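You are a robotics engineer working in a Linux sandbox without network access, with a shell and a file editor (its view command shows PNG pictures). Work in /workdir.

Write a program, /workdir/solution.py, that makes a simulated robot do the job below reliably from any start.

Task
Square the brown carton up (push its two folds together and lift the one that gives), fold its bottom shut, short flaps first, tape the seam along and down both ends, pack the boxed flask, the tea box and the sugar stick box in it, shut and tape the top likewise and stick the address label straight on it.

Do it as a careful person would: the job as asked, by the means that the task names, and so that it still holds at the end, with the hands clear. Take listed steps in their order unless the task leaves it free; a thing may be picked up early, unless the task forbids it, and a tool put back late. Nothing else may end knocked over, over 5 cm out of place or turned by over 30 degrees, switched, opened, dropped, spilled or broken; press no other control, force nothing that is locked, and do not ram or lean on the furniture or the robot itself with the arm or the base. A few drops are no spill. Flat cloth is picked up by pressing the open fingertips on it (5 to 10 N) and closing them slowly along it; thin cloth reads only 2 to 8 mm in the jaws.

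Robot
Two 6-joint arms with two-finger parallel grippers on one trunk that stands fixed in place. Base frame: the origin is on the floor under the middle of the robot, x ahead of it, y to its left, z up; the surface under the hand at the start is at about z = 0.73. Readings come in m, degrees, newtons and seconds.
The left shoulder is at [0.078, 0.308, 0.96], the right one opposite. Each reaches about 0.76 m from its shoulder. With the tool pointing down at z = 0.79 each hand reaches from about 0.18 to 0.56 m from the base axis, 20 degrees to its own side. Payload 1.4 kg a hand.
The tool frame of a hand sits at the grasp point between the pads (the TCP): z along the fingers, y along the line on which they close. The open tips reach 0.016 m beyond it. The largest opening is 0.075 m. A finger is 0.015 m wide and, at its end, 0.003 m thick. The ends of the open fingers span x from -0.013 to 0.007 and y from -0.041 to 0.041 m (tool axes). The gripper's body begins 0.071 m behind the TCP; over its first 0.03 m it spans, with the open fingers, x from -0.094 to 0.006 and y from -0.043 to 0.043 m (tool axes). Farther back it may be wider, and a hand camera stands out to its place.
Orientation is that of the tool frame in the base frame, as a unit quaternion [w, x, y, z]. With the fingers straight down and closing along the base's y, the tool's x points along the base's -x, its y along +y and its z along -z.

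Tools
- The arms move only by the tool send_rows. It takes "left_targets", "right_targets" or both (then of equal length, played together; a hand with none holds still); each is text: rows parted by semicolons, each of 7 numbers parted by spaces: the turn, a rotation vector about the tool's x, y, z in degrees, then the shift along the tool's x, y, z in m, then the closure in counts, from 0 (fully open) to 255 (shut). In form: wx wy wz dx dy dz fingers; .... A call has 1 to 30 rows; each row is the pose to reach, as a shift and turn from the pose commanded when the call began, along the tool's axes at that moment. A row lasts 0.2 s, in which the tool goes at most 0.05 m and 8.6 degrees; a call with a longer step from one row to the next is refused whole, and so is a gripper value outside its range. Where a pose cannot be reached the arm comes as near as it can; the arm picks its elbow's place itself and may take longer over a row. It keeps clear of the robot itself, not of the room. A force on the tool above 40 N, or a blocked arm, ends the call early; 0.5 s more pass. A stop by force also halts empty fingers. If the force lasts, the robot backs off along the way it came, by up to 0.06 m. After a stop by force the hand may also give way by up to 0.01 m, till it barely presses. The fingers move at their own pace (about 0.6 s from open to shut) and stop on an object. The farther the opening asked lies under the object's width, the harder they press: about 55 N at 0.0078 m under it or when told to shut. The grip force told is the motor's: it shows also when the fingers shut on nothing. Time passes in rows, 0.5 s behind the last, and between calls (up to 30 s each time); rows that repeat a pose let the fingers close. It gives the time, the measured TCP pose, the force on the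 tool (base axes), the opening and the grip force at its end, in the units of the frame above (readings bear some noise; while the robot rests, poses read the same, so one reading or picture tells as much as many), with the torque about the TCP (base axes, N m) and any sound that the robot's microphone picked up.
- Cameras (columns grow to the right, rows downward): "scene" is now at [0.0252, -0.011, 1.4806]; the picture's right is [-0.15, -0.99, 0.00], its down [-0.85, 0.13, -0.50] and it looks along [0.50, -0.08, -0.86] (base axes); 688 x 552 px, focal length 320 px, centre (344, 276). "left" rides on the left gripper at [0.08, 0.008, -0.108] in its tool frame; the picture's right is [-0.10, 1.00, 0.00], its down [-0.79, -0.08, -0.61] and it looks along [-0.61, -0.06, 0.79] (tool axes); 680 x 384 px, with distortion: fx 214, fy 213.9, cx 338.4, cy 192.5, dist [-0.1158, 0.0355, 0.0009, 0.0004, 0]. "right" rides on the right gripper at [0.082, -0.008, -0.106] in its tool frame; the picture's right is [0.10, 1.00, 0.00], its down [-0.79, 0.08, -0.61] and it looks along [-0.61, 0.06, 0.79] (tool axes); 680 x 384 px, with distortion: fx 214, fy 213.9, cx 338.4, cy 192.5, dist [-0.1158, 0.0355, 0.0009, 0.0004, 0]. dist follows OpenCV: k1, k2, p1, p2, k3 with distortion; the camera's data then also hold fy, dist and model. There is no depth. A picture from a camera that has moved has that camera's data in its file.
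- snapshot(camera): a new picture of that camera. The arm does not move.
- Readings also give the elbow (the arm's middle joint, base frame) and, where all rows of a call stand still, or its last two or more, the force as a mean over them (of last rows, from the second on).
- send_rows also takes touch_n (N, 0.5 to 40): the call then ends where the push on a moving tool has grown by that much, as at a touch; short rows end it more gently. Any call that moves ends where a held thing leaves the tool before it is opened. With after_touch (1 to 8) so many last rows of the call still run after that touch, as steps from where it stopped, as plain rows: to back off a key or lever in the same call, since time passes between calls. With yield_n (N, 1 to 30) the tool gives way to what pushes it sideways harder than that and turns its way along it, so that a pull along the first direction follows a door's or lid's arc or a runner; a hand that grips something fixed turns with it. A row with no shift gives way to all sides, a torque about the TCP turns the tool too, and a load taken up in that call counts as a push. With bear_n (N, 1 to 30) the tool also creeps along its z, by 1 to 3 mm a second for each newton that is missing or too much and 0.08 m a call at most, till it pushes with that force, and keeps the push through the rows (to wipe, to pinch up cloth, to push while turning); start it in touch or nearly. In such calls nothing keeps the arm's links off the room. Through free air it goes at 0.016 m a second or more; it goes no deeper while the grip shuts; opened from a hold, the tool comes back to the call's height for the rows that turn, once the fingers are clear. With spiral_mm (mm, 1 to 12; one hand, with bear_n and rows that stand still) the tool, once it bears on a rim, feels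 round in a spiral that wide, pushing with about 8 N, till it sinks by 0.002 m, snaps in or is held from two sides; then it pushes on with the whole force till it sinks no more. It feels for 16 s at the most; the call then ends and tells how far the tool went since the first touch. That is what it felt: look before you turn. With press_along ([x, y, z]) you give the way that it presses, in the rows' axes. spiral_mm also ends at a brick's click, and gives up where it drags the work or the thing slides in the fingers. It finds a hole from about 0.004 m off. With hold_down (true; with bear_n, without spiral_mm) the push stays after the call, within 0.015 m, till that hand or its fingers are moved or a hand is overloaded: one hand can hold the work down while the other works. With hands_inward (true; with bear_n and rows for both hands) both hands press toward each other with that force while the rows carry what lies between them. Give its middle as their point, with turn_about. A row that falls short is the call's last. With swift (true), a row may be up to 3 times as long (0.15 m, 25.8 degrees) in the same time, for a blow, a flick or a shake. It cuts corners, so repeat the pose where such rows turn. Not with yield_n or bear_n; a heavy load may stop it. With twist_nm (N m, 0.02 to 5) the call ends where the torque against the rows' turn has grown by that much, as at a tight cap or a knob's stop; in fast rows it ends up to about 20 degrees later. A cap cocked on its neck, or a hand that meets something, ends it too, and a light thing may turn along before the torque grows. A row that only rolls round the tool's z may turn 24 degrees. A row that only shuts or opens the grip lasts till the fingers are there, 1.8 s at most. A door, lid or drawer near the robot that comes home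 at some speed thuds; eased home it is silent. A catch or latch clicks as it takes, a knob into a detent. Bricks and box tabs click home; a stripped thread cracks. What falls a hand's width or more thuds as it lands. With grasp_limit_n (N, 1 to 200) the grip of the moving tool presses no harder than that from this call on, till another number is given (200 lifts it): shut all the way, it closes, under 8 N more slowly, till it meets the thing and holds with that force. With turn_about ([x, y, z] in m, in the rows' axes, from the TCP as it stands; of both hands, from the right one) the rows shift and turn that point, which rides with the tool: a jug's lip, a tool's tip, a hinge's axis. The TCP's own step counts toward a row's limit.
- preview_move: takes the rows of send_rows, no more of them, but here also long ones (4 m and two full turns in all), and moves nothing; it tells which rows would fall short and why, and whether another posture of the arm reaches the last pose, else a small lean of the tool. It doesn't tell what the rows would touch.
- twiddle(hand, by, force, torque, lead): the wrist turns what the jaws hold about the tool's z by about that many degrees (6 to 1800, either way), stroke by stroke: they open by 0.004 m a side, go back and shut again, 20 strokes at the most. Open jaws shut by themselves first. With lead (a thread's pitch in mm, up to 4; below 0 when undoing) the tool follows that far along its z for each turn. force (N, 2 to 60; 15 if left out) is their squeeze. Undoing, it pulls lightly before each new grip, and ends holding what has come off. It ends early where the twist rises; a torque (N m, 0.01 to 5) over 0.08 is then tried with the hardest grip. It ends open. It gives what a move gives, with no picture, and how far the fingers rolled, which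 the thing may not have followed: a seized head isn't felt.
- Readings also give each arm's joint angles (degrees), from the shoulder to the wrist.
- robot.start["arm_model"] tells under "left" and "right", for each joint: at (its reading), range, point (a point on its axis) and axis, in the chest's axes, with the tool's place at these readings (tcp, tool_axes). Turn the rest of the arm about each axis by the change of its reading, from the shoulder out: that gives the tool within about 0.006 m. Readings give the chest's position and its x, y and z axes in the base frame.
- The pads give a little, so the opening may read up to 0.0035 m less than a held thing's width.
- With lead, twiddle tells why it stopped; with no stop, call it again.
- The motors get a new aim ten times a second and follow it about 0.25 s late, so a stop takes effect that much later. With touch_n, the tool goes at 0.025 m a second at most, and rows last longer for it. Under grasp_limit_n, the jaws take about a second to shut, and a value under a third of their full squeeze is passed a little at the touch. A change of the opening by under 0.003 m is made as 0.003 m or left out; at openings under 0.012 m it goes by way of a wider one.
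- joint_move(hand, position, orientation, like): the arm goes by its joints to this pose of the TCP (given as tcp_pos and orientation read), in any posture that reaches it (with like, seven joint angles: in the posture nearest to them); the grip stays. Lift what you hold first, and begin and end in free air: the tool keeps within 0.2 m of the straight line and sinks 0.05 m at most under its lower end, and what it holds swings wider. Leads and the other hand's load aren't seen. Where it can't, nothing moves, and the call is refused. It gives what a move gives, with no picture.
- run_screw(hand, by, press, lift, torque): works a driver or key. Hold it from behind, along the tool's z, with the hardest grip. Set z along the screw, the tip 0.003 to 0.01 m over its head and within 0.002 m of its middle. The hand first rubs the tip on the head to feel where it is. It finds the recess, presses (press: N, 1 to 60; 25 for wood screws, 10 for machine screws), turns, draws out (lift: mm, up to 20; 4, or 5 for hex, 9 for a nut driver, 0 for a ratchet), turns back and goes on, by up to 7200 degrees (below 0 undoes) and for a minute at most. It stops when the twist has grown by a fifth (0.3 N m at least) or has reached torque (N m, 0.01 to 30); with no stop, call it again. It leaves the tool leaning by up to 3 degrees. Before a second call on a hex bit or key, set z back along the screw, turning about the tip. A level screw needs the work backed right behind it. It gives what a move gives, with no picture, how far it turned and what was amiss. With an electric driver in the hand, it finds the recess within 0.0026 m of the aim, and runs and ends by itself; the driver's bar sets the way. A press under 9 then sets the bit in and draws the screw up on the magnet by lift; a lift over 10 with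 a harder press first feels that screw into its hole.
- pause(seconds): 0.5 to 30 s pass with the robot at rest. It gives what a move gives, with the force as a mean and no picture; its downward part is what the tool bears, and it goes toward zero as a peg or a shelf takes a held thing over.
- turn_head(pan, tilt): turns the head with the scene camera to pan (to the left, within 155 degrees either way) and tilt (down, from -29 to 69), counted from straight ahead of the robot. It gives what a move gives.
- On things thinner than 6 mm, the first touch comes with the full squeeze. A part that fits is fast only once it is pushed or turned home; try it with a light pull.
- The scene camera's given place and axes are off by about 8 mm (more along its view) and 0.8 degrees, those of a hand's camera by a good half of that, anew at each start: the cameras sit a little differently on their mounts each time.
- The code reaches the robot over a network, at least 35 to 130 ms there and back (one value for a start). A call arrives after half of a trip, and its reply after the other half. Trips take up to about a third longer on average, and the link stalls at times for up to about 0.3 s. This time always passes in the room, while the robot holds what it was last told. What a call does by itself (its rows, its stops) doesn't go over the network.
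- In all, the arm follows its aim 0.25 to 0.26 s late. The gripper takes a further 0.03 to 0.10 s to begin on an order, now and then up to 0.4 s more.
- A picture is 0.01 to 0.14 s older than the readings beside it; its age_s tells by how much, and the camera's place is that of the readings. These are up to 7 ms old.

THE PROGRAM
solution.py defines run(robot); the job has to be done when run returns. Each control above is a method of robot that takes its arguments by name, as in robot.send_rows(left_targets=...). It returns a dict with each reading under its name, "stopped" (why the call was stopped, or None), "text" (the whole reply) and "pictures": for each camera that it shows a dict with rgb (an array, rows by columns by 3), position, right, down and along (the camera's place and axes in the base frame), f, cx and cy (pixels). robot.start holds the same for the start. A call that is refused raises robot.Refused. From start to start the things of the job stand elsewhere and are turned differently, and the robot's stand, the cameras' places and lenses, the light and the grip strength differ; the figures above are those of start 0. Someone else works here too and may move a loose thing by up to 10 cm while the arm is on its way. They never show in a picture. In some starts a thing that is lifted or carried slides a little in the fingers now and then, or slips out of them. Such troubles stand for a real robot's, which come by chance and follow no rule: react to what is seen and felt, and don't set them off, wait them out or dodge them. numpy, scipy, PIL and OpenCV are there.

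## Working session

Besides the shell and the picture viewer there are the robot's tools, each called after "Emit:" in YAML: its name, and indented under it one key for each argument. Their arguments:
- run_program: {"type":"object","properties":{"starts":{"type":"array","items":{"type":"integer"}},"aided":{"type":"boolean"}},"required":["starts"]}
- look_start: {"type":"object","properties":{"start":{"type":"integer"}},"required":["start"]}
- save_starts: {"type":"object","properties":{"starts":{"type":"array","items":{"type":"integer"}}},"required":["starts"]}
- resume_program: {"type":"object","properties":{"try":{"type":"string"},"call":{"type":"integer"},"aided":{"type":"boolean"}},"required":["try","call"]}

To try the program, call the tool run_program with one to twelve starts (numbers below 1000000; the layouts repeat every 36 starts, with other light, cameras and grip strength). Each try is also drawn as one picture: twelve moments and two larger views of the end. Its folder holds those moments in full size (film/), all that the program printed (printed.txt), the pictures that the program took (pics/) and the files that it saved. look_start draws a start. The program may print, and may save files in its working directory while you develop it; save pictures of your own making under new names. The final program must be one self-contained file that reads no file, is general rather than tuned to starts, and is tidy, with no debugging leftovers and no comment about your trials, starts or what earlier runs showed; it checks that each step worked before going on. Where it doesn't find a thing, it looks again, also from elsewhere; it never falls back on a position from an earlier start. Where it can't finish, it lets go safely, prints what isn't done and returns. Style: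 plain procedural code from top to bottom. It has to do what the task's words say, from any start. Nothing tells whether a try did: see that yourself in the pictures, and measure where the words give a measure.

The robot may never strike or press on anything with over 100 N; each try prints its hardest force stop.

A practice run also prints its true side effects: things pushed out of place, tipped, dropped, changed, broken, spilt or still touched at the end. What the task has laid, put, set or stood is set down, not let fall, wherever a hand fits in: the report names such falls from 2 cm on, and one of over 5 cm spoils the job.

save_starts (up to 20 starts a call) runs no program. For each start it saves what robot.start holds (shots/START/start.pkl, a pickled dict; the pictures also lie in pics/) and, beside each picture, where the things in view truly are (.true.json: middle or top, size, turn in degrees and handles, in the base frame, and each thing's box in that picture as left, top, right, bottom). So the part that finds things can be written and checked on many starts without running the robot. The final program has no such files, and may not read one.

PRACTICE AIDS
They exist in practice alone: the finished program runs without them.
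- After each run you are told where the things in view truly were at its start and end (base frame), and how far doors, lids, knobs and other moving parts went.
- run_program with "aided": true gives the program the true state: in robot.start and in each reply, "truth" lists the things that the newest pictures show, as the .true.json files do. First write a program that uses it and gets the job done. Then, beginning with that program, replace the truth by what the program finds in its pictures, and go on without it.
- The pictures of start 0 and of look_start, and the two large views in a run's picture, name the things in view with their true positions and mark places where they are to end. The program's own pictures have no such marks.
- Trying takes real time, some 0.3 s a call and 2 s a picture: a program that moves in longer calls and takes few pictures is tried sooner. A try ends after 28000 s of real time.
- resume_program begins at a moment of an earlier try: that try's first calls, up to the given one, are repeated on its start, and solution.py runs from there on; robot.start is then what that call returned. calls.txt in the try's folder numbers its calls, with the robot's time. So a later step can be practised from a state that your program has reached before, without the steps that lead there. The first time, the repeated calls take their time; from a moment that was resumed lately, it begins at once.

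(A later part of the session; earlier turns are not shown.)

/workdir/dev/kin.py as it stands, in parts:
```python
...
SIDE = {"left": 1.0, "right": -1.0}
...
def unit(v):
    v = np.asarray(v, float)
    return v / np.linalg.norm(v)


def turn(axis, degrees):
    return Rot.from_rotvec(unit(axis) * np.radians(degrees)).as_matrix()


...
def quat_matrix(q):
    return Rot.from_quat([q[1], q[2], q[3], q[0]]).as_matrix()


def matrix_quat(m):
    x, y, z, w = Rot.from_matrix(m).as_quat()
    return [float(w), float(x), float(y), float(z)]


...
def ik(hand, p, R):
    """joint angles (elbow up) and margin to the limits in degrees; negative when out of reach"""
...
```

```bash
cd /workdir; cat > dev/mont.py <<'EOF'
#!/usr/bin/env python3
"""mont.py out cols scale [crop=x0,y0,x1,y1] files..."""
import sys, os
from PIL import Image, ImageDraw
out, cols, scale = sys.argv[1], int(sys.argv[2]), float(sys.argv[3])
fs = sys.argv[4:]; crop = None; ims = []
for f in fs:
    if f.startswith('crop='):
        crop = tuple(map(int, f[5:].split(','))) if f[5:] else None; continue
    im = Image.open(f).convert('RGB')
    if crop: im = im.crop(crop)
    im = im.resize((int(im.width*scale), int(im.height*scale)), Image.LANCZOS)
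    ImageDraw.Draw(im).text((3, 3), os.path.basename(f), fill=(255, 0, 0)); ims.append(im)
w, h = max(i.width for i in ims), max(i.height for i in ims)
W = Image.new('RGB', (w*min(cols, len(ims)), h*((len(ims)+cols-1)//cols)))
for i, im in enumerate(ims): W.paste(im, (i % cols*w, i//cols*h))
W.save('/workdir/v/'+out+'.png'); print(W.size)
EOF
chmod +x dev/mont.py; P=runs/003_start25/pics; python3 -c "
from PIL import Image
im=Image.open('$P/004_right.png').rotate(180); im.resize((1360,768),Image.LANCZOS).save('v/a.png')"; dev/mont.py b 2 1.3 $P/006_right.png $P/009_right.png $P/013_right.png $P/015_right.png $P/019_left.png $P/021_left.png
```

```text
(1768, 1497)
```

View /workdir/v/a.png

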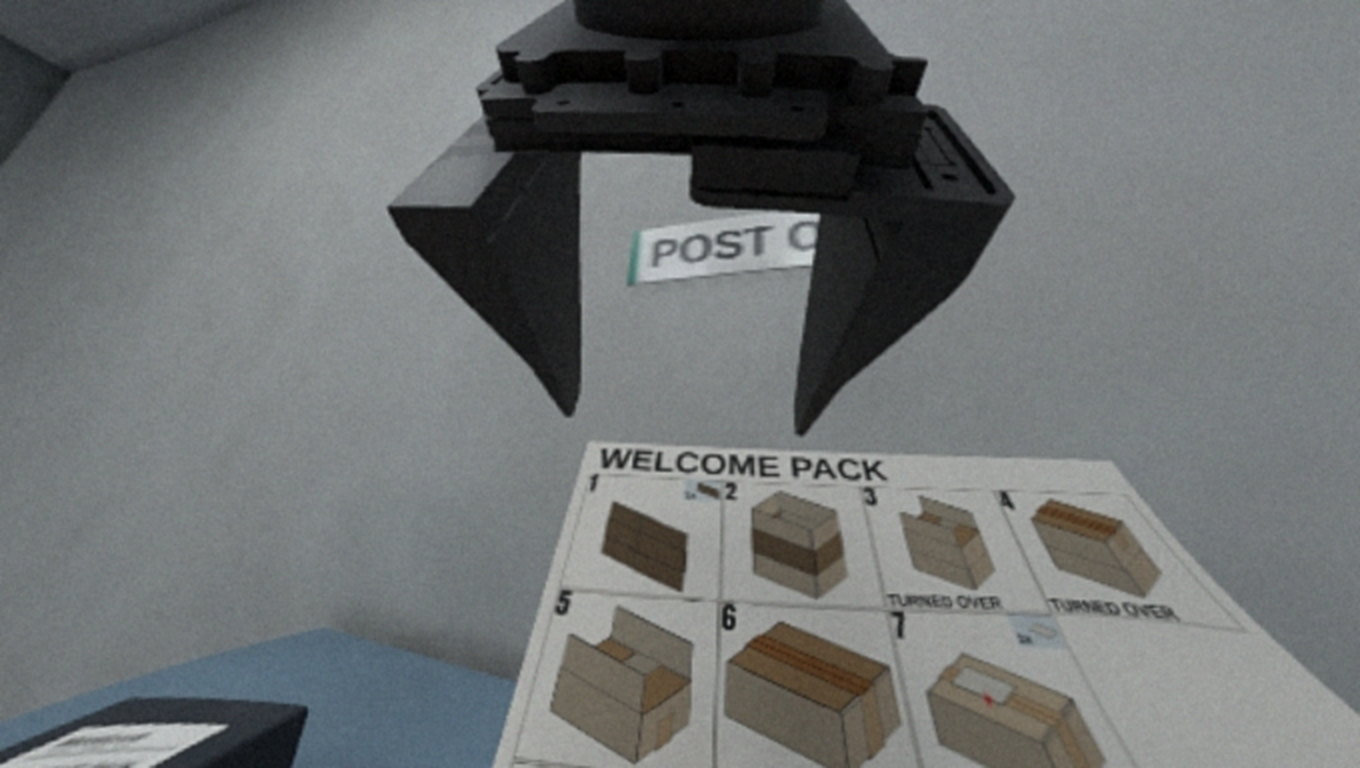

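View /workdir/v/b.png

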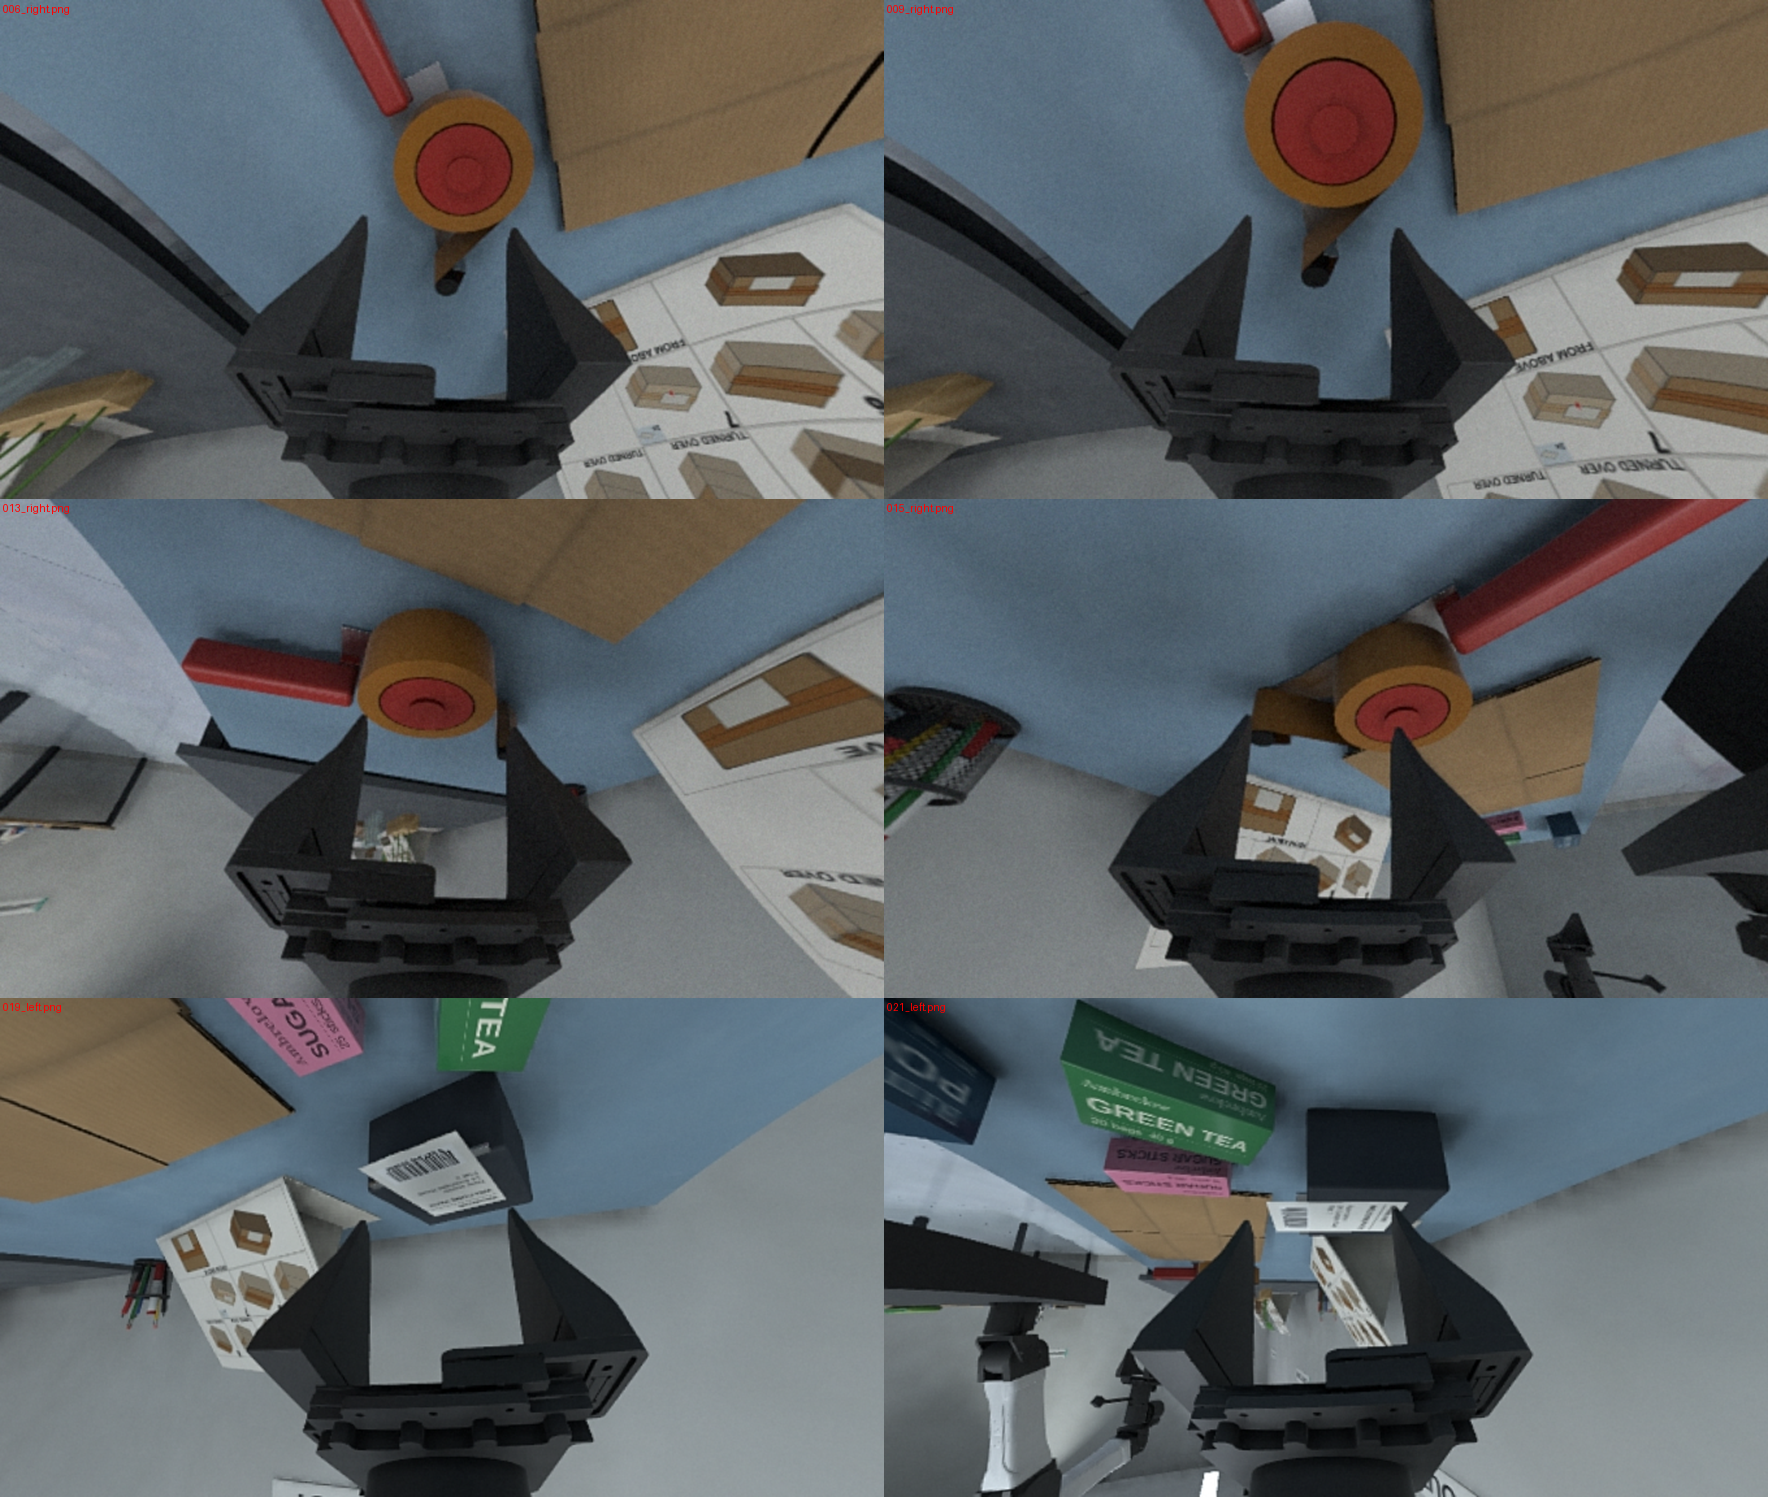

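```bash
cd /workdir/dev && cat > ex1.py <<'EOF'

def jm(robot, hand, p, R):
    p = np.array(p, float)
    try:
        r = robot.joint_move(hand=hand, position=[float(v) for v in p], orientation=matrix_quat(R))
    except robot.Refused as e:
        print("refused", p, ik(hand, p, R)); return
    return r

def tool(yaw, pitch, roll=0):
    return turn(Z, yaw) @ turn(Y, pitch - 90) @ np.diag([-1.0, 1, -1]) @ turn(Z, roll)

def look(robot, hand, target, dist, yaw, pitch, roll=0):
    R = tool(yaw, pitch, roll)
    d = unit([-0.25, 0, 0.97])
    p = np.array(target) - R @ (np.array([0.082, 0, -0.106]) + dist * d)
    print(p, ik(hand, p, R))
    if jm(robot, hand, p, R): robot.snapshot(camera=hand)

def run(robot):
    jm(robot, "left", [0.2, 0.6, 1.0], tool(60, 80))
    jm(robot, "right", [0.2, -0.6, 1.0], tool(-60, 80))
    robot.turn_head(pan=-35, tilt=55)
    robot.snapshot(camera="scene")
    jm(robot, "right", [0.45, -0.46, 0.92], tool(-20, 80))
    nose = [0.535, -0.47, 0.788]
    look(robot, "right", nose, 0.14, -20, 85)
    look(robot, "right", nose, 0.14, -80, 70)
    look(robot, "right", nose, 0.15, -80, 50)
    jm(robot, "right", [0.45, -0.46, 0.92], tool(-20, 80))
    look(robot, "right", nose, 0.15, 50, 70)
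    jm(robot, "right", [0.45, -0.46, 0.92], tool(-20, 80))
    look(robot, "right", [0.40, -0.48, 0.76], 0.2, -20, 90)
    look(robot, "right", [0.33, -0.50, 0.76], 0.18, -20, 90)
    look(robot, "right", [0.35, -0.49, 0.76], 0.19, -85, 35)
    jm(robot, "right", [0.45, -0.3, 0.92], tool(-0, 60))
    look(robot, "right", [0.65, -0.2, 0.79], 0.2, 10, 40)
    look(robot, "right", [0.65, -0.12, 0.85], 0.25, 10, 30)
EOF
cat kin.py ex1.py > ../solution.py
```

```text
(no output)
```

Emit:
run_program:
  starts: [25]

```text
start 25: the program ran to its end; ended at 20 s after 25 calls; force stops 0; side effects: none; picture: runs/004_start25/film.png
truly, at the start (base frame, m): brown carton middle [0.4, -0.092, 0.732], turned -87.0 degrees; boxed flask middle [0.288, 0.256, 0.757], turned -87.0 degrees; brown carton inside top [0.355, -0.094, 0.818], turned -87.0 degrees; tea box middle [0.446, 0.206, 0.751], turned -16.0 degrees; sugar stick box middle [0.422, 0.102, 0.747], turned -177.0 degrees; address label middle [0.574, 0.148, 0.805], turned -76.0 degrees; brown carton left bottom flap middle [0.309, -0.061, 0.739], turned to 0.0 degrees (shut 90.0, open 0.0); brown carton front bottom flap middle [0.306, -0.096, 0.732], turned to 0.0 degrees (shut 90.0, open 0.0); brown carton left wall middle [0.398, -0.057, 0.739], turned to 2.0 degrees (shut 90.0, open 0.0); brown carton back bottom flap middle [0.314, -0.266, 0.742], turned to 0.0 degrees (shut 90.0, open 0.0); brown carton left top flap middle [0.488, -0.052, 0.739], turned to 0.0 degrees (shut 90.0, open 0.0); brown carton back wall middle [0.408, -0.262, 0.742], turned to 178.0 degrees (shut 90.0, open 0.0); brown carton front top flap middle [0.494, -0.087, 0.732], turned to 0.0 degrees (shut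 90.0, open 0.0); brown carton back top flap middle [0.502, -0.257, 0.742], turned to 0.0 degrees (shut 90.0, open 0.0); label feeder middle [0.599, 0.154, 0.767], turned -76.0 degrees; red tape gun middle [0.401, -0.476, 0.759], turned 7.0 degrees
truly, at the end (base frame, m): brown carton middle [0.4, -0.092, 0.732], turned -87.0 degrees; boxed flask middle [0.288, 0.256, 0.757], turned -87.0 degrees; brown carton inside top [0.355, -0.094, 0.818], turned -87.0 degrees; tea box middle [0.446, 0.206, 0.751], turned -16.0 degrees; sugar stick box middle [0.422, 0.102, 0.747], turned -177.0 degrees; address label middle [0.574, 0.148, 0.805], turned -76.0 degrees; brown carton front top flap middle [0.494, -0.087, 0.732], turned to 0.0 degrees (shut 90.0, open 0.0); brown carton left top flap middle [0.488, -0.052, 0.739], turned to 0.0 degrees (shut 90.0, open 0.0); brown carton back top flap middle [0.502, -0.257, 0.742], turned to 0.0 degrees (shut 90.0, open 0.0); brown carton left wall middle [0.398, -0.057, 0.739], turned to 2.0 degrees (shut 90.0, open 0.0); leaflet middle [0.757, -0.237, 0.863], turned -76.0 degrees; brown carton back wall middle [0.408, -0.262, 0.742], turned to 178.0 degrees (shut 90.0, open 0.0); brown carton front bottom flap middle [0.306, -0.096, 0.732], turned to 0.0 degrees (shut 90.0, open 0.0); brown carton left bottom flap middle [0.309, -0.061, 0.739], turned to 0.0 degrees (shut 90.0, open 0.0); brown carton back bottom flap middle [0.314, -0.266, 0.742], turned to 0.0 degrees (shut 90.0, open 0.0); label feeder middle [0.599, 0.154, 0.767], turned -76.0 degrees
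truly, parts that move: brown carton left bottom flap turns from 90 (shut) to 0 (open) degrees: 0 at the start, 0 to 0 on the way, 0 at the end; brown carton front bottom flap turns from 90 (shut) to 0 (open) degrees: 0 at the start, 0 to 0 on the way, 0 at the end; brown carton left wall turns from 90 (shut) to 0 (open) degrees: 2 at the start, 2 to 2 on the way, 2 at the end; brown carton back bottom flap turns from 90 (shut) to 0 (open) degrees: 0 at the start, 0 to 0 on the way, 0 at the end; brown carton left top flap turns from 90 (shut) to 0 (open) degrees: 0 at the start, 0 to 0 on the way, 0 at the end; brown carton back wall turns from 90 (shut) to 0 (open) degrees: 178 at the start, 178 to 178 on the way, 178 at the end; brown carton front top flap turns from 90 (shut) to 0 (open) degrees: 0 at the start, 0 to 0 on the way, 0 at the end; brown carton back top flap turns from 90 (shut) to 0 (open) degrees: 0 at the start, 0 to 0 on the way, 0 at the end
[ 0.5766 -0.4852  0.8216] (array([-19.7313,  79.2464,  13.7608,  81.9929,  90.0234,   0.2677]), np.float64(-45.317812869495214))
refused [ 0.5766 -0.4852  0.8216] (array([-19.7313,  79.2464,  13.7608,  81.9929,  90.0234,   0.2677]), np.float64(-45.317812869495214))
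[ 0.5409 -0.5036  0.8319] (array([-21.4913,  59.9149,  47.583 ,  61.7372, 106.9566,  56.8994]), np.float64(22.311785473953847))
[ 0.5365 -0.4788  0.8467] (array([-12.954 ,  46.2143,  73.6483,  42.0171, 126.2913,  61.0628]), np.float64(45.98288674633652))
[ 0.5533 -0.4482  0.8401] (array([-18.3284,  59.3928,  46.5555,  66.3966,  71.4674, -67.0776]), np.float64(20.98587038443006))
[ 0.4301 -0.491   0.8477] (array([-26.5956,  47.0796,  68.5336,  64.3868,  90.    ,  -6.5956]), np.float64(23.613211049500492))
[ 0.3648 -0.5127  0.8283] (array([-33.3378,  38.005 ,  88.9679,  53.0271,  90.    , -13.3378]), np.float64(34.97287053458991))
[ 0.3462 -0.4461  0.8331] (array([ -7.3274,  13.5574, 136.1798,  13.306 , 143.1554,  69.1428]), np.float64(34.844554107246836))
[ 0.6042 -0.2081  0.8709] (array([ 9.4974, 35.2482, 96.0192, -1.2663, 89.615 , -0.3231]), np.float64(78.98081709512397))
[ 0.5436 -0.1388  0.935 ] (array([ 21.0747,  18.1545, 113.2561, -10.9421,  99.5758,   5.5895]), np.float64(61.74387633073738))
```

```bash
cd /workdir; P=runs/004_start25/pics; ls $P/*.png | tr '\n' ' '; F=($(ls $P/*_right.png)); dev/mont.py a 3 2.6 crop=230,20,460,220 ${F[1]} ${F[2]} ${F[3]} ; dev/mont.py b 2 1.2 ${F[4]} ${F[5]} ${F[6]} ${F[7]}
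```

```text
runs/004_start25/pics/000_left.png runs/004_start25/pics/000_right.png runs/004_start25/pics/000_scene.png runs/004_start25/pics/004_scene.png runs/004_start25/pics/008_right.png runs/004_start25/pics/010_right.png runs/004_start25/pics/014_right.png runs/004_start25/pics/017_right.png runs/004_start25/pics/019_right.png runs/004_start25/pics/022_right.png runs/004_start25/pics/025_right.png runs/004_start25/pics/027_right.png (1794, 520)
(1632, 920)
```

View /workdir/v/a.png

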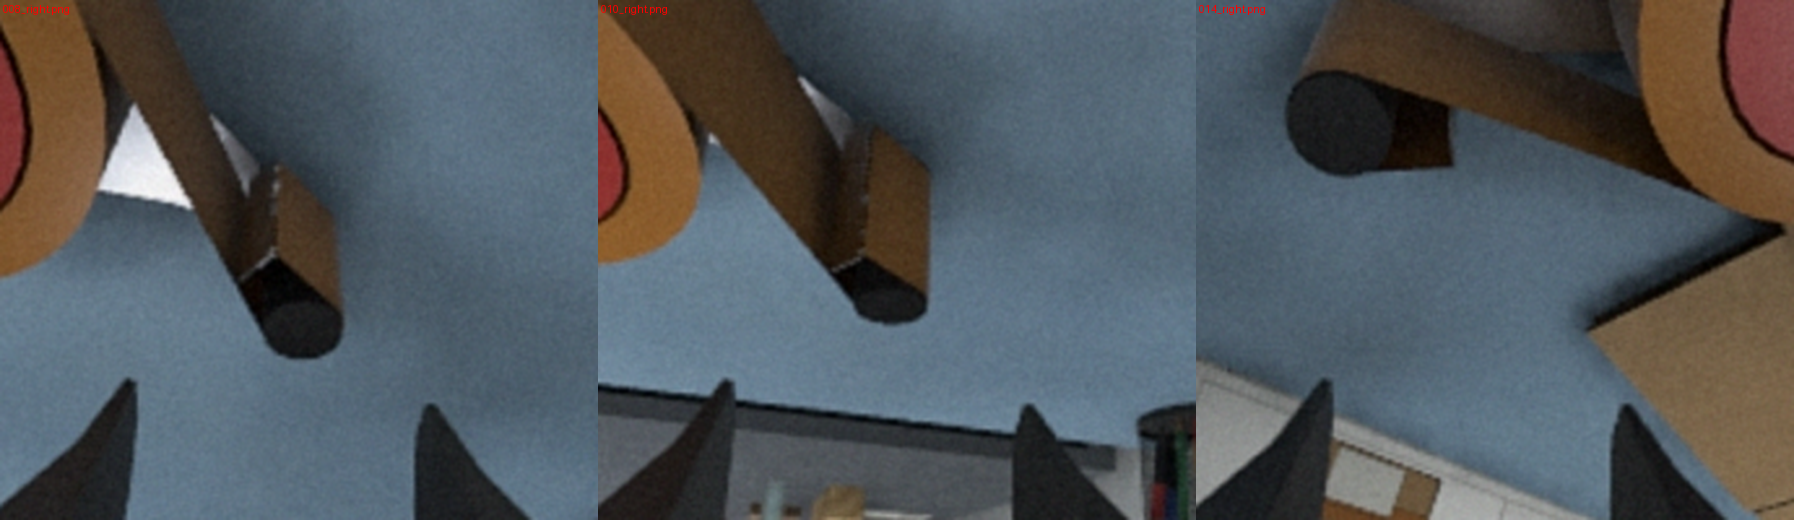

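View /workdir/v/b.png

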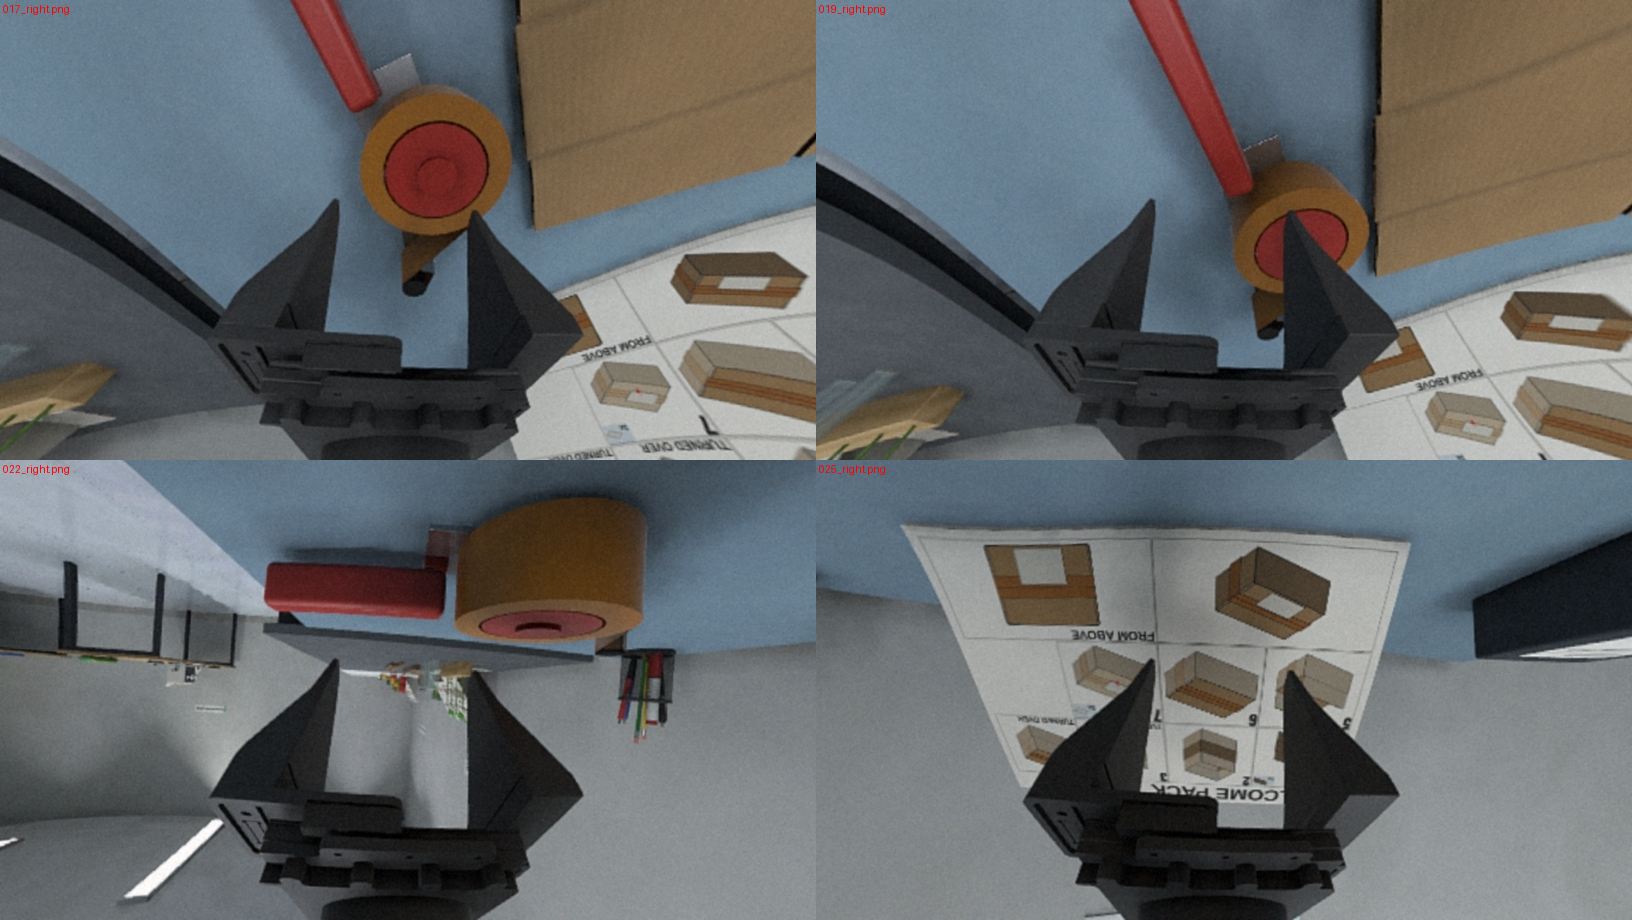

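```bash
cd /workdir/dev; cat > cam.py <<'EOF'
import json, numpy as np, cv2
def load(f):
    c = json.load(open(f.replace('.png', '.json')))
    c = {k: (np.array(v) if isinstance(v, list) else v) for k, v in c.items()}
    c['rgb'] = cv2.imread(f)[:, :, ::-1].copy()
    return c
def project(c, P):
    d = np.asarray(P, float) - c['position']
    z = d @ c['along']; x = d @ c['right'] / z; y = d @ c['down'] / z
    if 'dist' in c:
        k1, k2, p1, p2, _ = c['dist']; r = x*x + y*y; k = 1 + k1*r + k2*r*r
        x, y = x*k + 2*p1*x*y + p2*(r + 2*x*x), y*k + p1*(r + 2*y*y) + 2*p2*x*y
    return np.stack([c['cx'] + c['f']*x, c['cy'] + c.get('fy', c['f'])*y], -1)
def ray(c, uv):
    uv = np.asarray(uv, float).reshape(-1, 1, 2)
    K = np.array([[c['f'], 0, c['cx']], [0, c.get('fy', c['f']), c['cy']], [0, 0, 1]])
    n = cv2.undistortPoints(uv, K, np.array(c.get('dist', np.zeros(5)), float)).reshape(-1, 2)
    return c['along'] + n[:, :1]*c['right'] + n[:, 1:]*c['down']
def onz(c, uv, z):
    d = ray(c, uv); return c['position'] + d*((z - c['position'][2])/d[:, 2:])
def rect(c, o, u, v, ur, vr, res):
    a, b = np.meshgrid(np.arange(ur[0], ur[1], res), np.arange(vr[1], vr[0], -res))
    P = np.asarray(o) + a[..., None]*u + b[..., None]*v
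    m = project(c, P).astype(np.float32)
    return cv2.remap(c['rgb'], m[..., 0], m[..., 1], cv2.INTER_CUBIC)
EOF
python3 -c "
from cam import *
a=np.radians(7);u=np.array([np.cos(a),np.sin(a),0]);v=np.array([-u[1],u[0],0])
P='../runs/004_start25/pics/'
rows=[]
for fs in [[('017_right',.784),('019_right',.772)],[('008_right',.784),('014_right',.784)]]:
  ims=[]
  for f,z in fs:
    c=load(P+f+'.png')
    im=rect(c,[.401,-.476,z],u,v,(-.18,.18),(-.08,.08),.0004)
    im=np.clip(im*1.5,0,255).astype(np.uint8)
    for x in np.arange(-.18,.18,.02):
      for y in np.arange(-.08,.08,.02): cv2.circle(im,(int((x+.18)/.0004),int((.08-y)/.0004)),1 if abs(x)+abs(y)>1e-6 else 4,(255,255,0),-1)
    ims.append(im)
  rows.append(np.hstack(ims))
cv2.imwrite('../v/a.png',np.vstack(rows)[:,:,::-1])
"; python3 -c "
from PIL import Image
print(Image.open('../runs/004_start25/film.png').size,Image.open('../runs/004_start25/film/05_10s.png').size if 0 else '')"; ls ../runs/004_start25/film
```

```text
(1280, 1000) 
00_0s.png
01_0s.png
02_5s.png
03_5s.png
04_5s.png
05_10s.png
06_10s.png
07_16s.png
08_16s.png
09_16s.png
10_20s.png
11_20s.png
```

View /workdir/v/a.png

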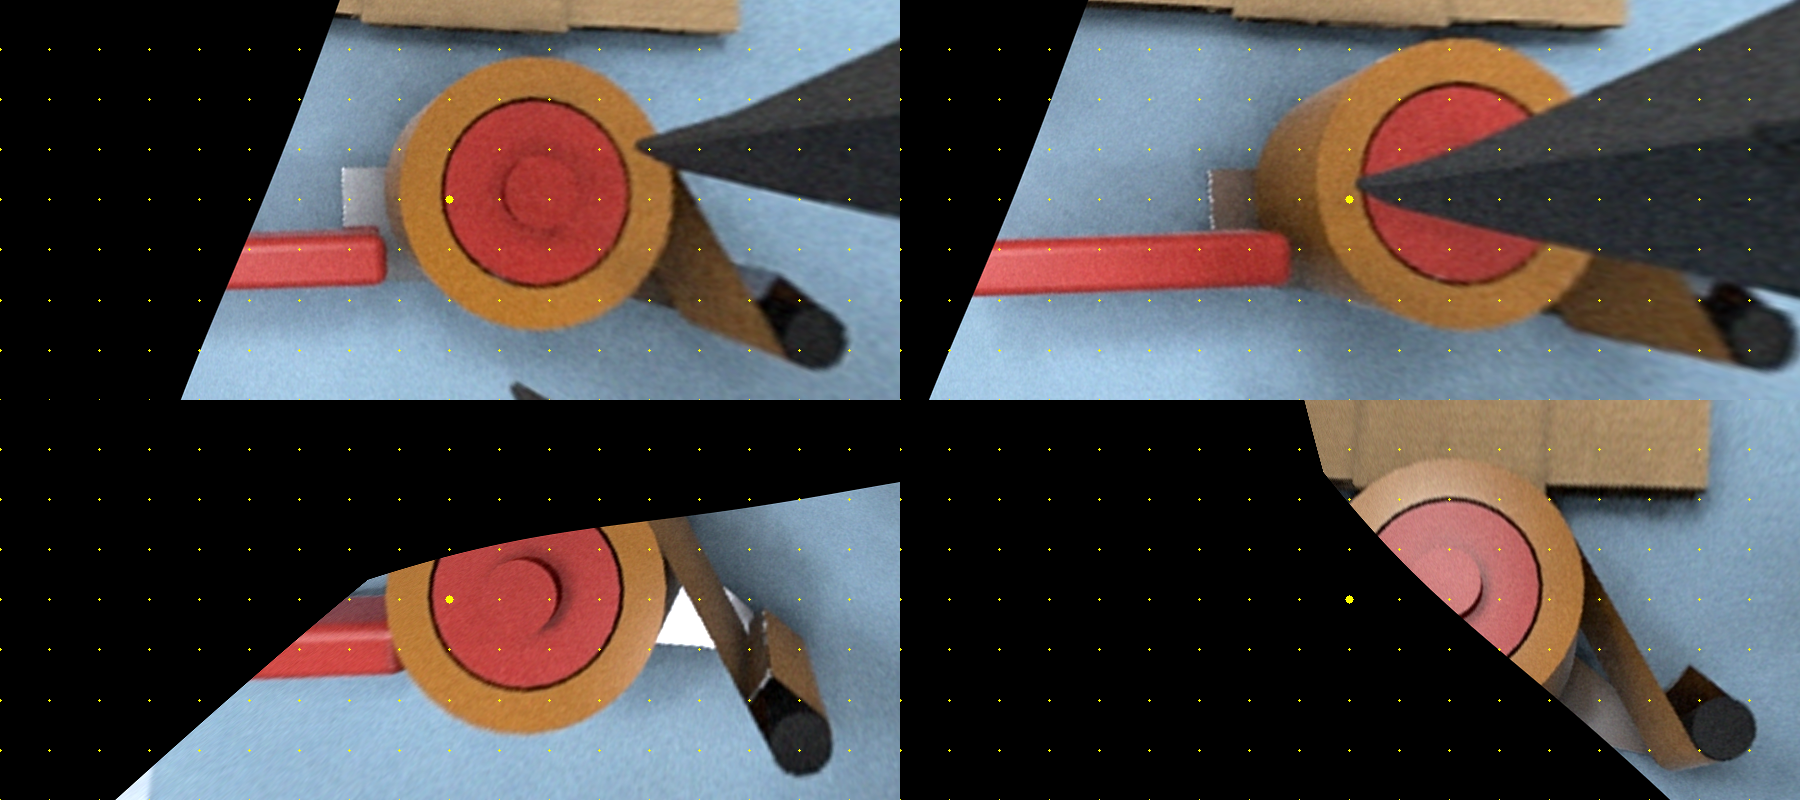

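View /workdir/runs/004_start25/film.png

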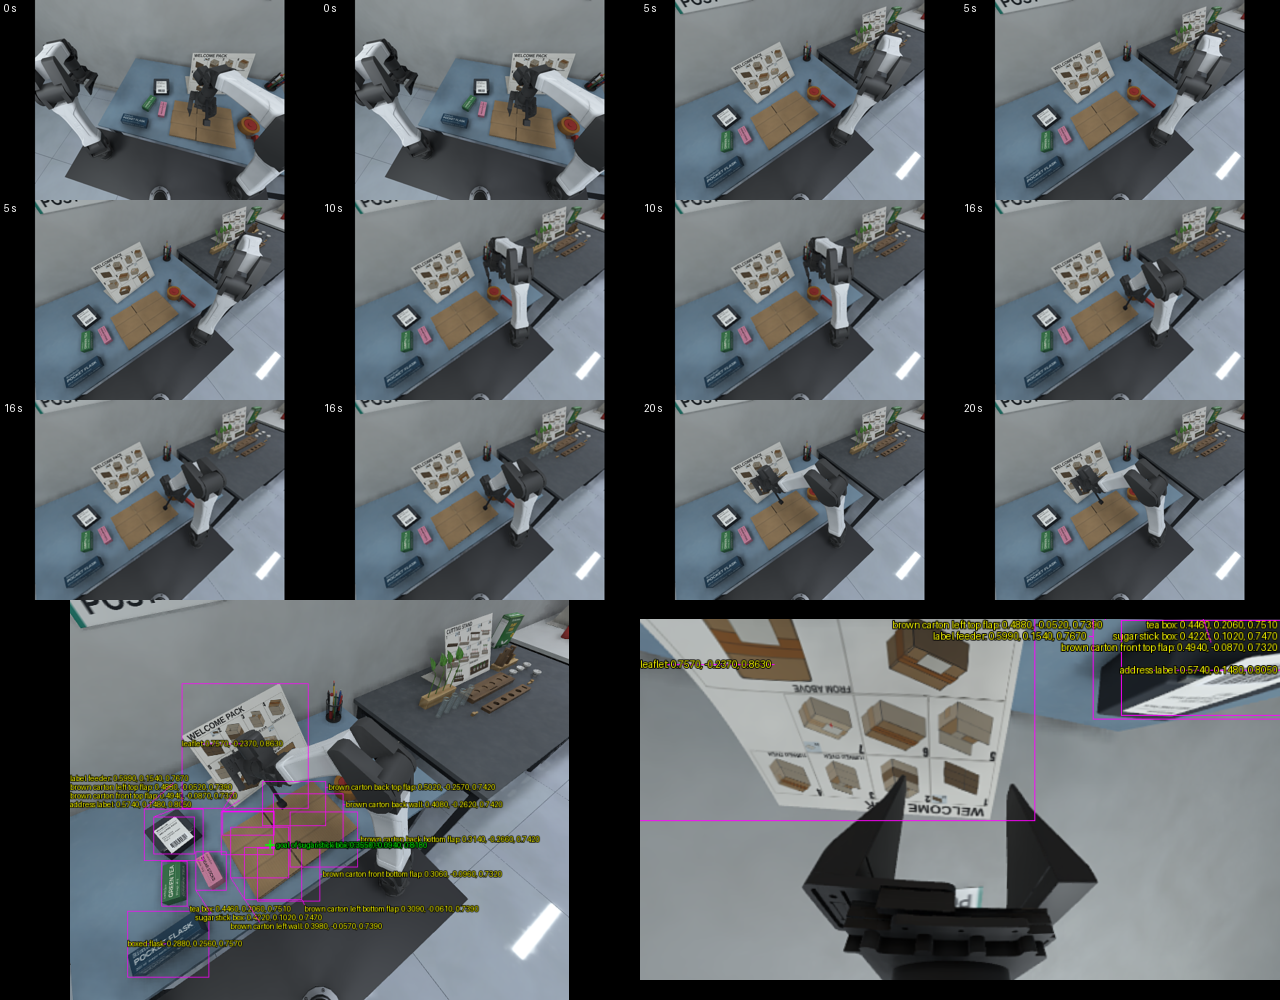

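```bash
cd /workdir
cd dev; cat > motion.py <<'EOF'

STATE = {}
HANDS = ("left", "right")


class Trouble(Exception):
    pass


def tool(yaw, pitch, roll=0.0):
    return turn(Z, yaw) @ turn(Y, pitch - 90) @ np.diag([-1.0, 1, -1]) @ turn(Z, roll)


def begin(robot):
    STATE.update(robot=robot, last=robot.start, aim={}, grip={})
    for hand in HANDS:
        STATE["aim"][hand] = pose(hand)
        STATE["grip"][hand] = 0 if robot.start[hand + "_opening"] > 0.072 else 255


def pose(hand):
    last = STATE["last"]
    return np.array(last[hand + "_tcp_pos"]), quat_matrix(last[hand + "_orientation"])


def force(hand):
    return np.array(STATE["last"][hand + "_wrist_force"])


def opening(hand):
    return STATE["last"][hand + "_opening"]


def counts(width):
    return int(round(np.clip(255 * (1 - width / 0.075), 0, 255)))


def rotvec(m):
    return np.degrees(Rot.from_matrix(m).as_rotvec())


def jump(hand, p, R):
    STATE["last"] = STATE["robot"].joint_move(hand=hand, position=[float(v) for v in p], orientation=matrix_quat(R))
    STATE["aim"][hand] = (np.array(p, float), R)


def follow(paths, speed=0.2, spin=40.0, **options):
    """paths: for each hand a list of (position, axes[, grip]); lists are played together."""
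    rows = {hand: [] for hand in paths}
    now = {hand: STATE["aim"][hand] + (STATE["grip"][hand],) for hand in paths}
    for k in range(max(len(path) for path in paths.values())):
        goal, n = {}, 1
        for hand, path in paths.items():
            way = path[min(k, len(path) - 1)]
            goal[hand] = (np.asarray(way[0], float), way[1], way[2] if len(way) > 2 else now[hand][2])
            far = np.linalg.norm(goal[hand][0] - now[hand][0]) / (0.2 * speed)
            wide = np.linalg.norm(rotvec(now[hand][1].T @ way[1])) / (0.2 * spin)
            n = max(n, int(np.ceil(max(far, wide) - 1e-6)))
        for hand in paths:
            (p0, R0, _), (p1, R1, grip) = now[hand], goal[hand]
            w = Rot.from_matrix(R0.T @ R1).as_rotvec()
            for i in range(1, n + 1):
                rows[hand].append((p0 + (p1 - p0) * i / n, R0 @ Rot.from_rotvec(w * i / n).as_matrix(), grip))
        now = goal
    total = len(rows[next(iter(rows))])
    for hand in rows:
        worst = min((ik(hand, p, R)[1], i) for i, (p, R, _) in enumerate(rows[hand]))
        if worst[0] < 0:
            print("REACH", hand, worst, total, rows[hand][worst[1]][0], ik(hand, *rows[hand][worst[1]][:2])[0])
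    size = int(np.ceil(total / np.ceil(total / 30)))
    for first in range(0, total, size):
        texts = {}
        for hand in rows:
            p0, R0 = STATE["aim"][hand]
            texts[hand + "_targets"] = "; ".join(
                "%.3f %.3f %.3f %.5f %.5f %.5f %d" % (*rotvec(R0.T @ R), *(R0.T @ (p - p0)), grip)
                for p, R, grip in rows[hand][first:first + size])
        reply = STATE["last"] = STATE["robot"].send_rows(**texts, **options)
        for hand in rows:
            p, R, STATE["grip"][hand] = rows[hand][first:first + size][-1]
            STATE["aim"][hand] = pose(hand) if reply["stopped"] else (p, R)
        if reply["stopped"]:
            print("STOP", reply["stopped"])
            return reply["stopped"]
    return None


def move(hand, *path, **options):
    return follow({hand: list(path)}, **options)


def set_grip(hand, grip, **options):
    p, R = STATE["aim"][hand]
    return move(hand, (p, R, grip), **options)

EOF
cat > dbg.py <<'EOF'

def rep(tag, hands=HANDS):
    s = "%s t=%.1f" % (tag, STATE["last"]["time_s"])
    for h in hands:
        p, R = pose(h); pa, Ra = STATE["aim"][h]
        s += " | %s p=%s e=%s r=%s F=%s o=%.4f" % (h[0], p.round(3).tolist(), ((p - pa) * 1000).round().astype(int).tolist(), rotvec(R @ Ra.T).round(1).tolist(), force(h).round().astype(int).tolist(), opening(h))
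    print(s)


TRUTH = {}


def truth(camera="scene", show=True):
    r = STATE["robot"].snapshot(camera=camera)
    seen = {t["name"].replace("brown carton ", ""): t for t in r.get("truth", [])}
    TRUTH.update(seen)
    if show:
        s = "  ".join("%s=%d" % ("".join(w[0] for w in n.split()[:2]) if "back" not in n else "k" + n.split()[1][0], t["now"]) for n, t in sorted(seen.items()) if "now" in t)
        c = seen.get("brown carton")
        print("   truth:", s, (c["centre"], c["yaw"], c["tilt"]) if c else "")
    return r["pictures"][camera]


def park():
    for hand in HANDS:
        s = SIDE[hand]
        jump(hand, [0.2, 0.58 * s, 1.02], tool(60 * s, 75))

EOF
cat > ex2.py <<'EOF'

def run(robot):
    begin(robot)
    park()
    robot.turn_head(pan=-10, tilt=60)
    truth()
    lw = TRUTH["left wall"]
    u = -unit(lw["axis"]); v = np.cross(Z, u)
    yaw = np.degrees(np.arctan2(u[1], u[0]))
    fl = np.array(lw["pivot"]) + 0.17 * v; fl[2] = 0.73
    fr = fl - 0.41 * v
    print(fl, fr, yaw)
    RL = tool(yaw - 60, 65); RR = tool(yaw + 70, 50)
    pl = fl + 0.012 * v - 0.02 * u + 0.018 * Z
    pr = fr - 0.028 * v - 0.045 * u + 0.017 * Z
    jump("left", pl + 0.1 * Z, RL); jump("right", pr + 0.1 * Z, RR)
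    follow({"left": [(pl + 0.02 * Z, RL, 255)], "right": [(pr + 0.02 * Z, RR, 255)]}); rep("above")
    truth("left", False); truth("right", False)
    move("left", (pl - 0.02 * Z, RL), touch_n=5, speed=0.03); rep("touch"); print(STATE["last"]["text"][:300])
    move("right", (pr - 0.02 * Z, RR), touch_n=5, speed=0.03); rep("touch")
    truth(); truth("left", False); truth("right", False)
    p = pose("right")[0] + 0.001 * Z
    for k in range(1, 5):
        move("right", (p + 0.012 * k * v, RR), speed=0.03); rep("push"); truth()
    truth("left", False); truth("right", False)
EOF
cat kin.py motion.py dbg.py ex2.py > ../solution.py
```

```text
(no output)
```

Emit:
run_program:
  starts: [25]
  aided: true

```text
start 25: the program crashed; ended at 5 s after 4 calls; force stops 0; side effects: none; picture: runs/005_start25/film.png
truly, at the start (base frame, m): brown carton middle [0.4, -0.092, 0.732], turned -87.0 degrees; boxed flask middle [0.288, 0.256, 0.757], turned -87.0 degrees; brown carton inside top [0.355, -0.094, 0.818], turned -87.0 degrees; tea box middle [0.446, 0.206, 0.751], turned -16.0 degrees; sugar stick box middle [0.422, 0.102, 0.747], turned -177.0 degrees; address label middle [0.574, 0.148, 0.805], turned -76.0 degrees; brown carton left bottom flap middle [0.309, -0.061, 0.739], turned to 0.0 degrees (shut 90.0, open 0.0); brown carton front bottom flap middle [0.306, -0.096, 0.732], turned to 0.0 degrees (shut 90.0, open 0.0); brown carton left wall middle [0.398, -0.057, 0.739], turned to 2.0 degrees (shut 90.0, open 0.0); brown carton back bottom flap middle [0.314, -0.266, 0.742], turned to 0.0 degrees (shut 90.0, open 0.0); brown carton left top flap middle [0.488, -0.052, 0.739], turned to 0.0 degrees (shut 90.0, open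 0.0); brown carton back wall middle [0.408, -0.262, 0.742], turned to 178.0 degrees (shut 90.0, open 0.0); brown carton front top flap middle [0.494, -0.087, 0.732], turned to 0.0 degrees (shut 90.0, open 0.0); brown carton back top flap middle [0.502, -0.257, 0.742], turned to 0.0 degrees (shut 90.0, open 0.0); label feeder middle [0.599, 0.154, 0.767], turned -76.0 degrees; red tape gun middle [0.401, -0.476, 0.759], turned 7.0 degrees
truly, at the end (base frame, m): brown carton middle [0.4, -0.092, 0.732], turned -87.0 degrees; boxed flask middle [0.288, 0.256, 0.757], turned -87.0 degrees; brown carton inside top [0.355, -0.094, 0.818], turned -87.0 degrees; tea box middle [0.446, 0.206, 0.751], turned -16.0 degrees; sugar stick box middle [0.422, 0.102, 0.747], turned -177.0 degrees; address label middle [0.574, 0.148, 0.805], turned -76.0 degrees; red tape gun middle [0.401, -0.476, 0.759], turned 7.0 degrees; brown carton right bottom flap middle [0.32, -0.301, 0.735], turned to -0.0 degrees (shut 90.0, open 0.0); brown carton back bottom flap middle [0.314, -0.266, 0.742], turned to 0.0 degrees (shut 90.0, open 0.0); brown carton right wall middle [0.41, -0.297, 0.735], turned to 2.0 degrees (shut 90.0, open 0.0)
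truly, parts that move: brown carton left bottom flap turns from 90 (shut) to 0 (open) degrees: 0 at the start, 0 to 0 on the way, 0 at the end; brown carton front bottom flap turns from 90 (shut) to 0 (open) degrees: 0 at the start, 0 to 0 on the way, 0 at the end; brown carton left wall turns from 90 (shut) to 0 (open) degrees: 2 at the start, 2 to 2 on the way, 2 at the end; brown carton back bottom flap turns from 90 (shut) to 0 (open) degrees: 0 at the start, 0 to 0 on the way, 0 at the end; brown carton left top flap turns from 90 (shut) to 0 (open) degrees: 0 at the start, 0 to 0 on the way, 0 at the end; brown carton back wall turns from 90 (shut) to 0 (open) degrees: 178 at the start, 178 to 178 on the way, 178 at the end; brown carton front top flap turns from 90 (shut) to 0 (open) degrees: 0 at the start, 0 to 0 on the way, 0 at the end; brown carton back top flap turns from 90 (shut) to 0 (open) degrees: 0 at the start, 0 to 0 on the way, 0 at the end
   truth: kb=0 ([0.4, -0.092, 0.732], -87.0, 0)
Traceback (most recent call last):
  File "solution.py", line 204, in run
    lw = TRUTH["left wall"]
         ~~~~~^^^^^^^^^^^^^
KeyError: 'left wall'
```

```bash
cd /workdir/dev; python3 - <<'EOF'
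s=open('ex2.py').read()
s=s.replace('''    lw = TRUTH["left wall"]
    u = -unit(lw["axis"]); v = np.cross(Z, u)
''','''    print(list(TRUTH))
    c = TRUTH["brown carton"]
    u = turn(Z, c["yaw"] + 90) @ X; v = np.cross(Z, u)
''').replace('np.array(lw["pivot"]) + 0.17 * v','np.array(c["centre"]) + 0.12 * v')
open('ex2.py','w').write(s)
s=open('dbg.py').read()
s=s.replace('if c else "")','if c else "", [n[:5] for n in seen if "now" not in seen[n]])')
open('dbg.py','w').write(s)
EOF
cat kin.py motion.py dbg.py ex2.py > ../solution.py
```

```text
(no output)
```

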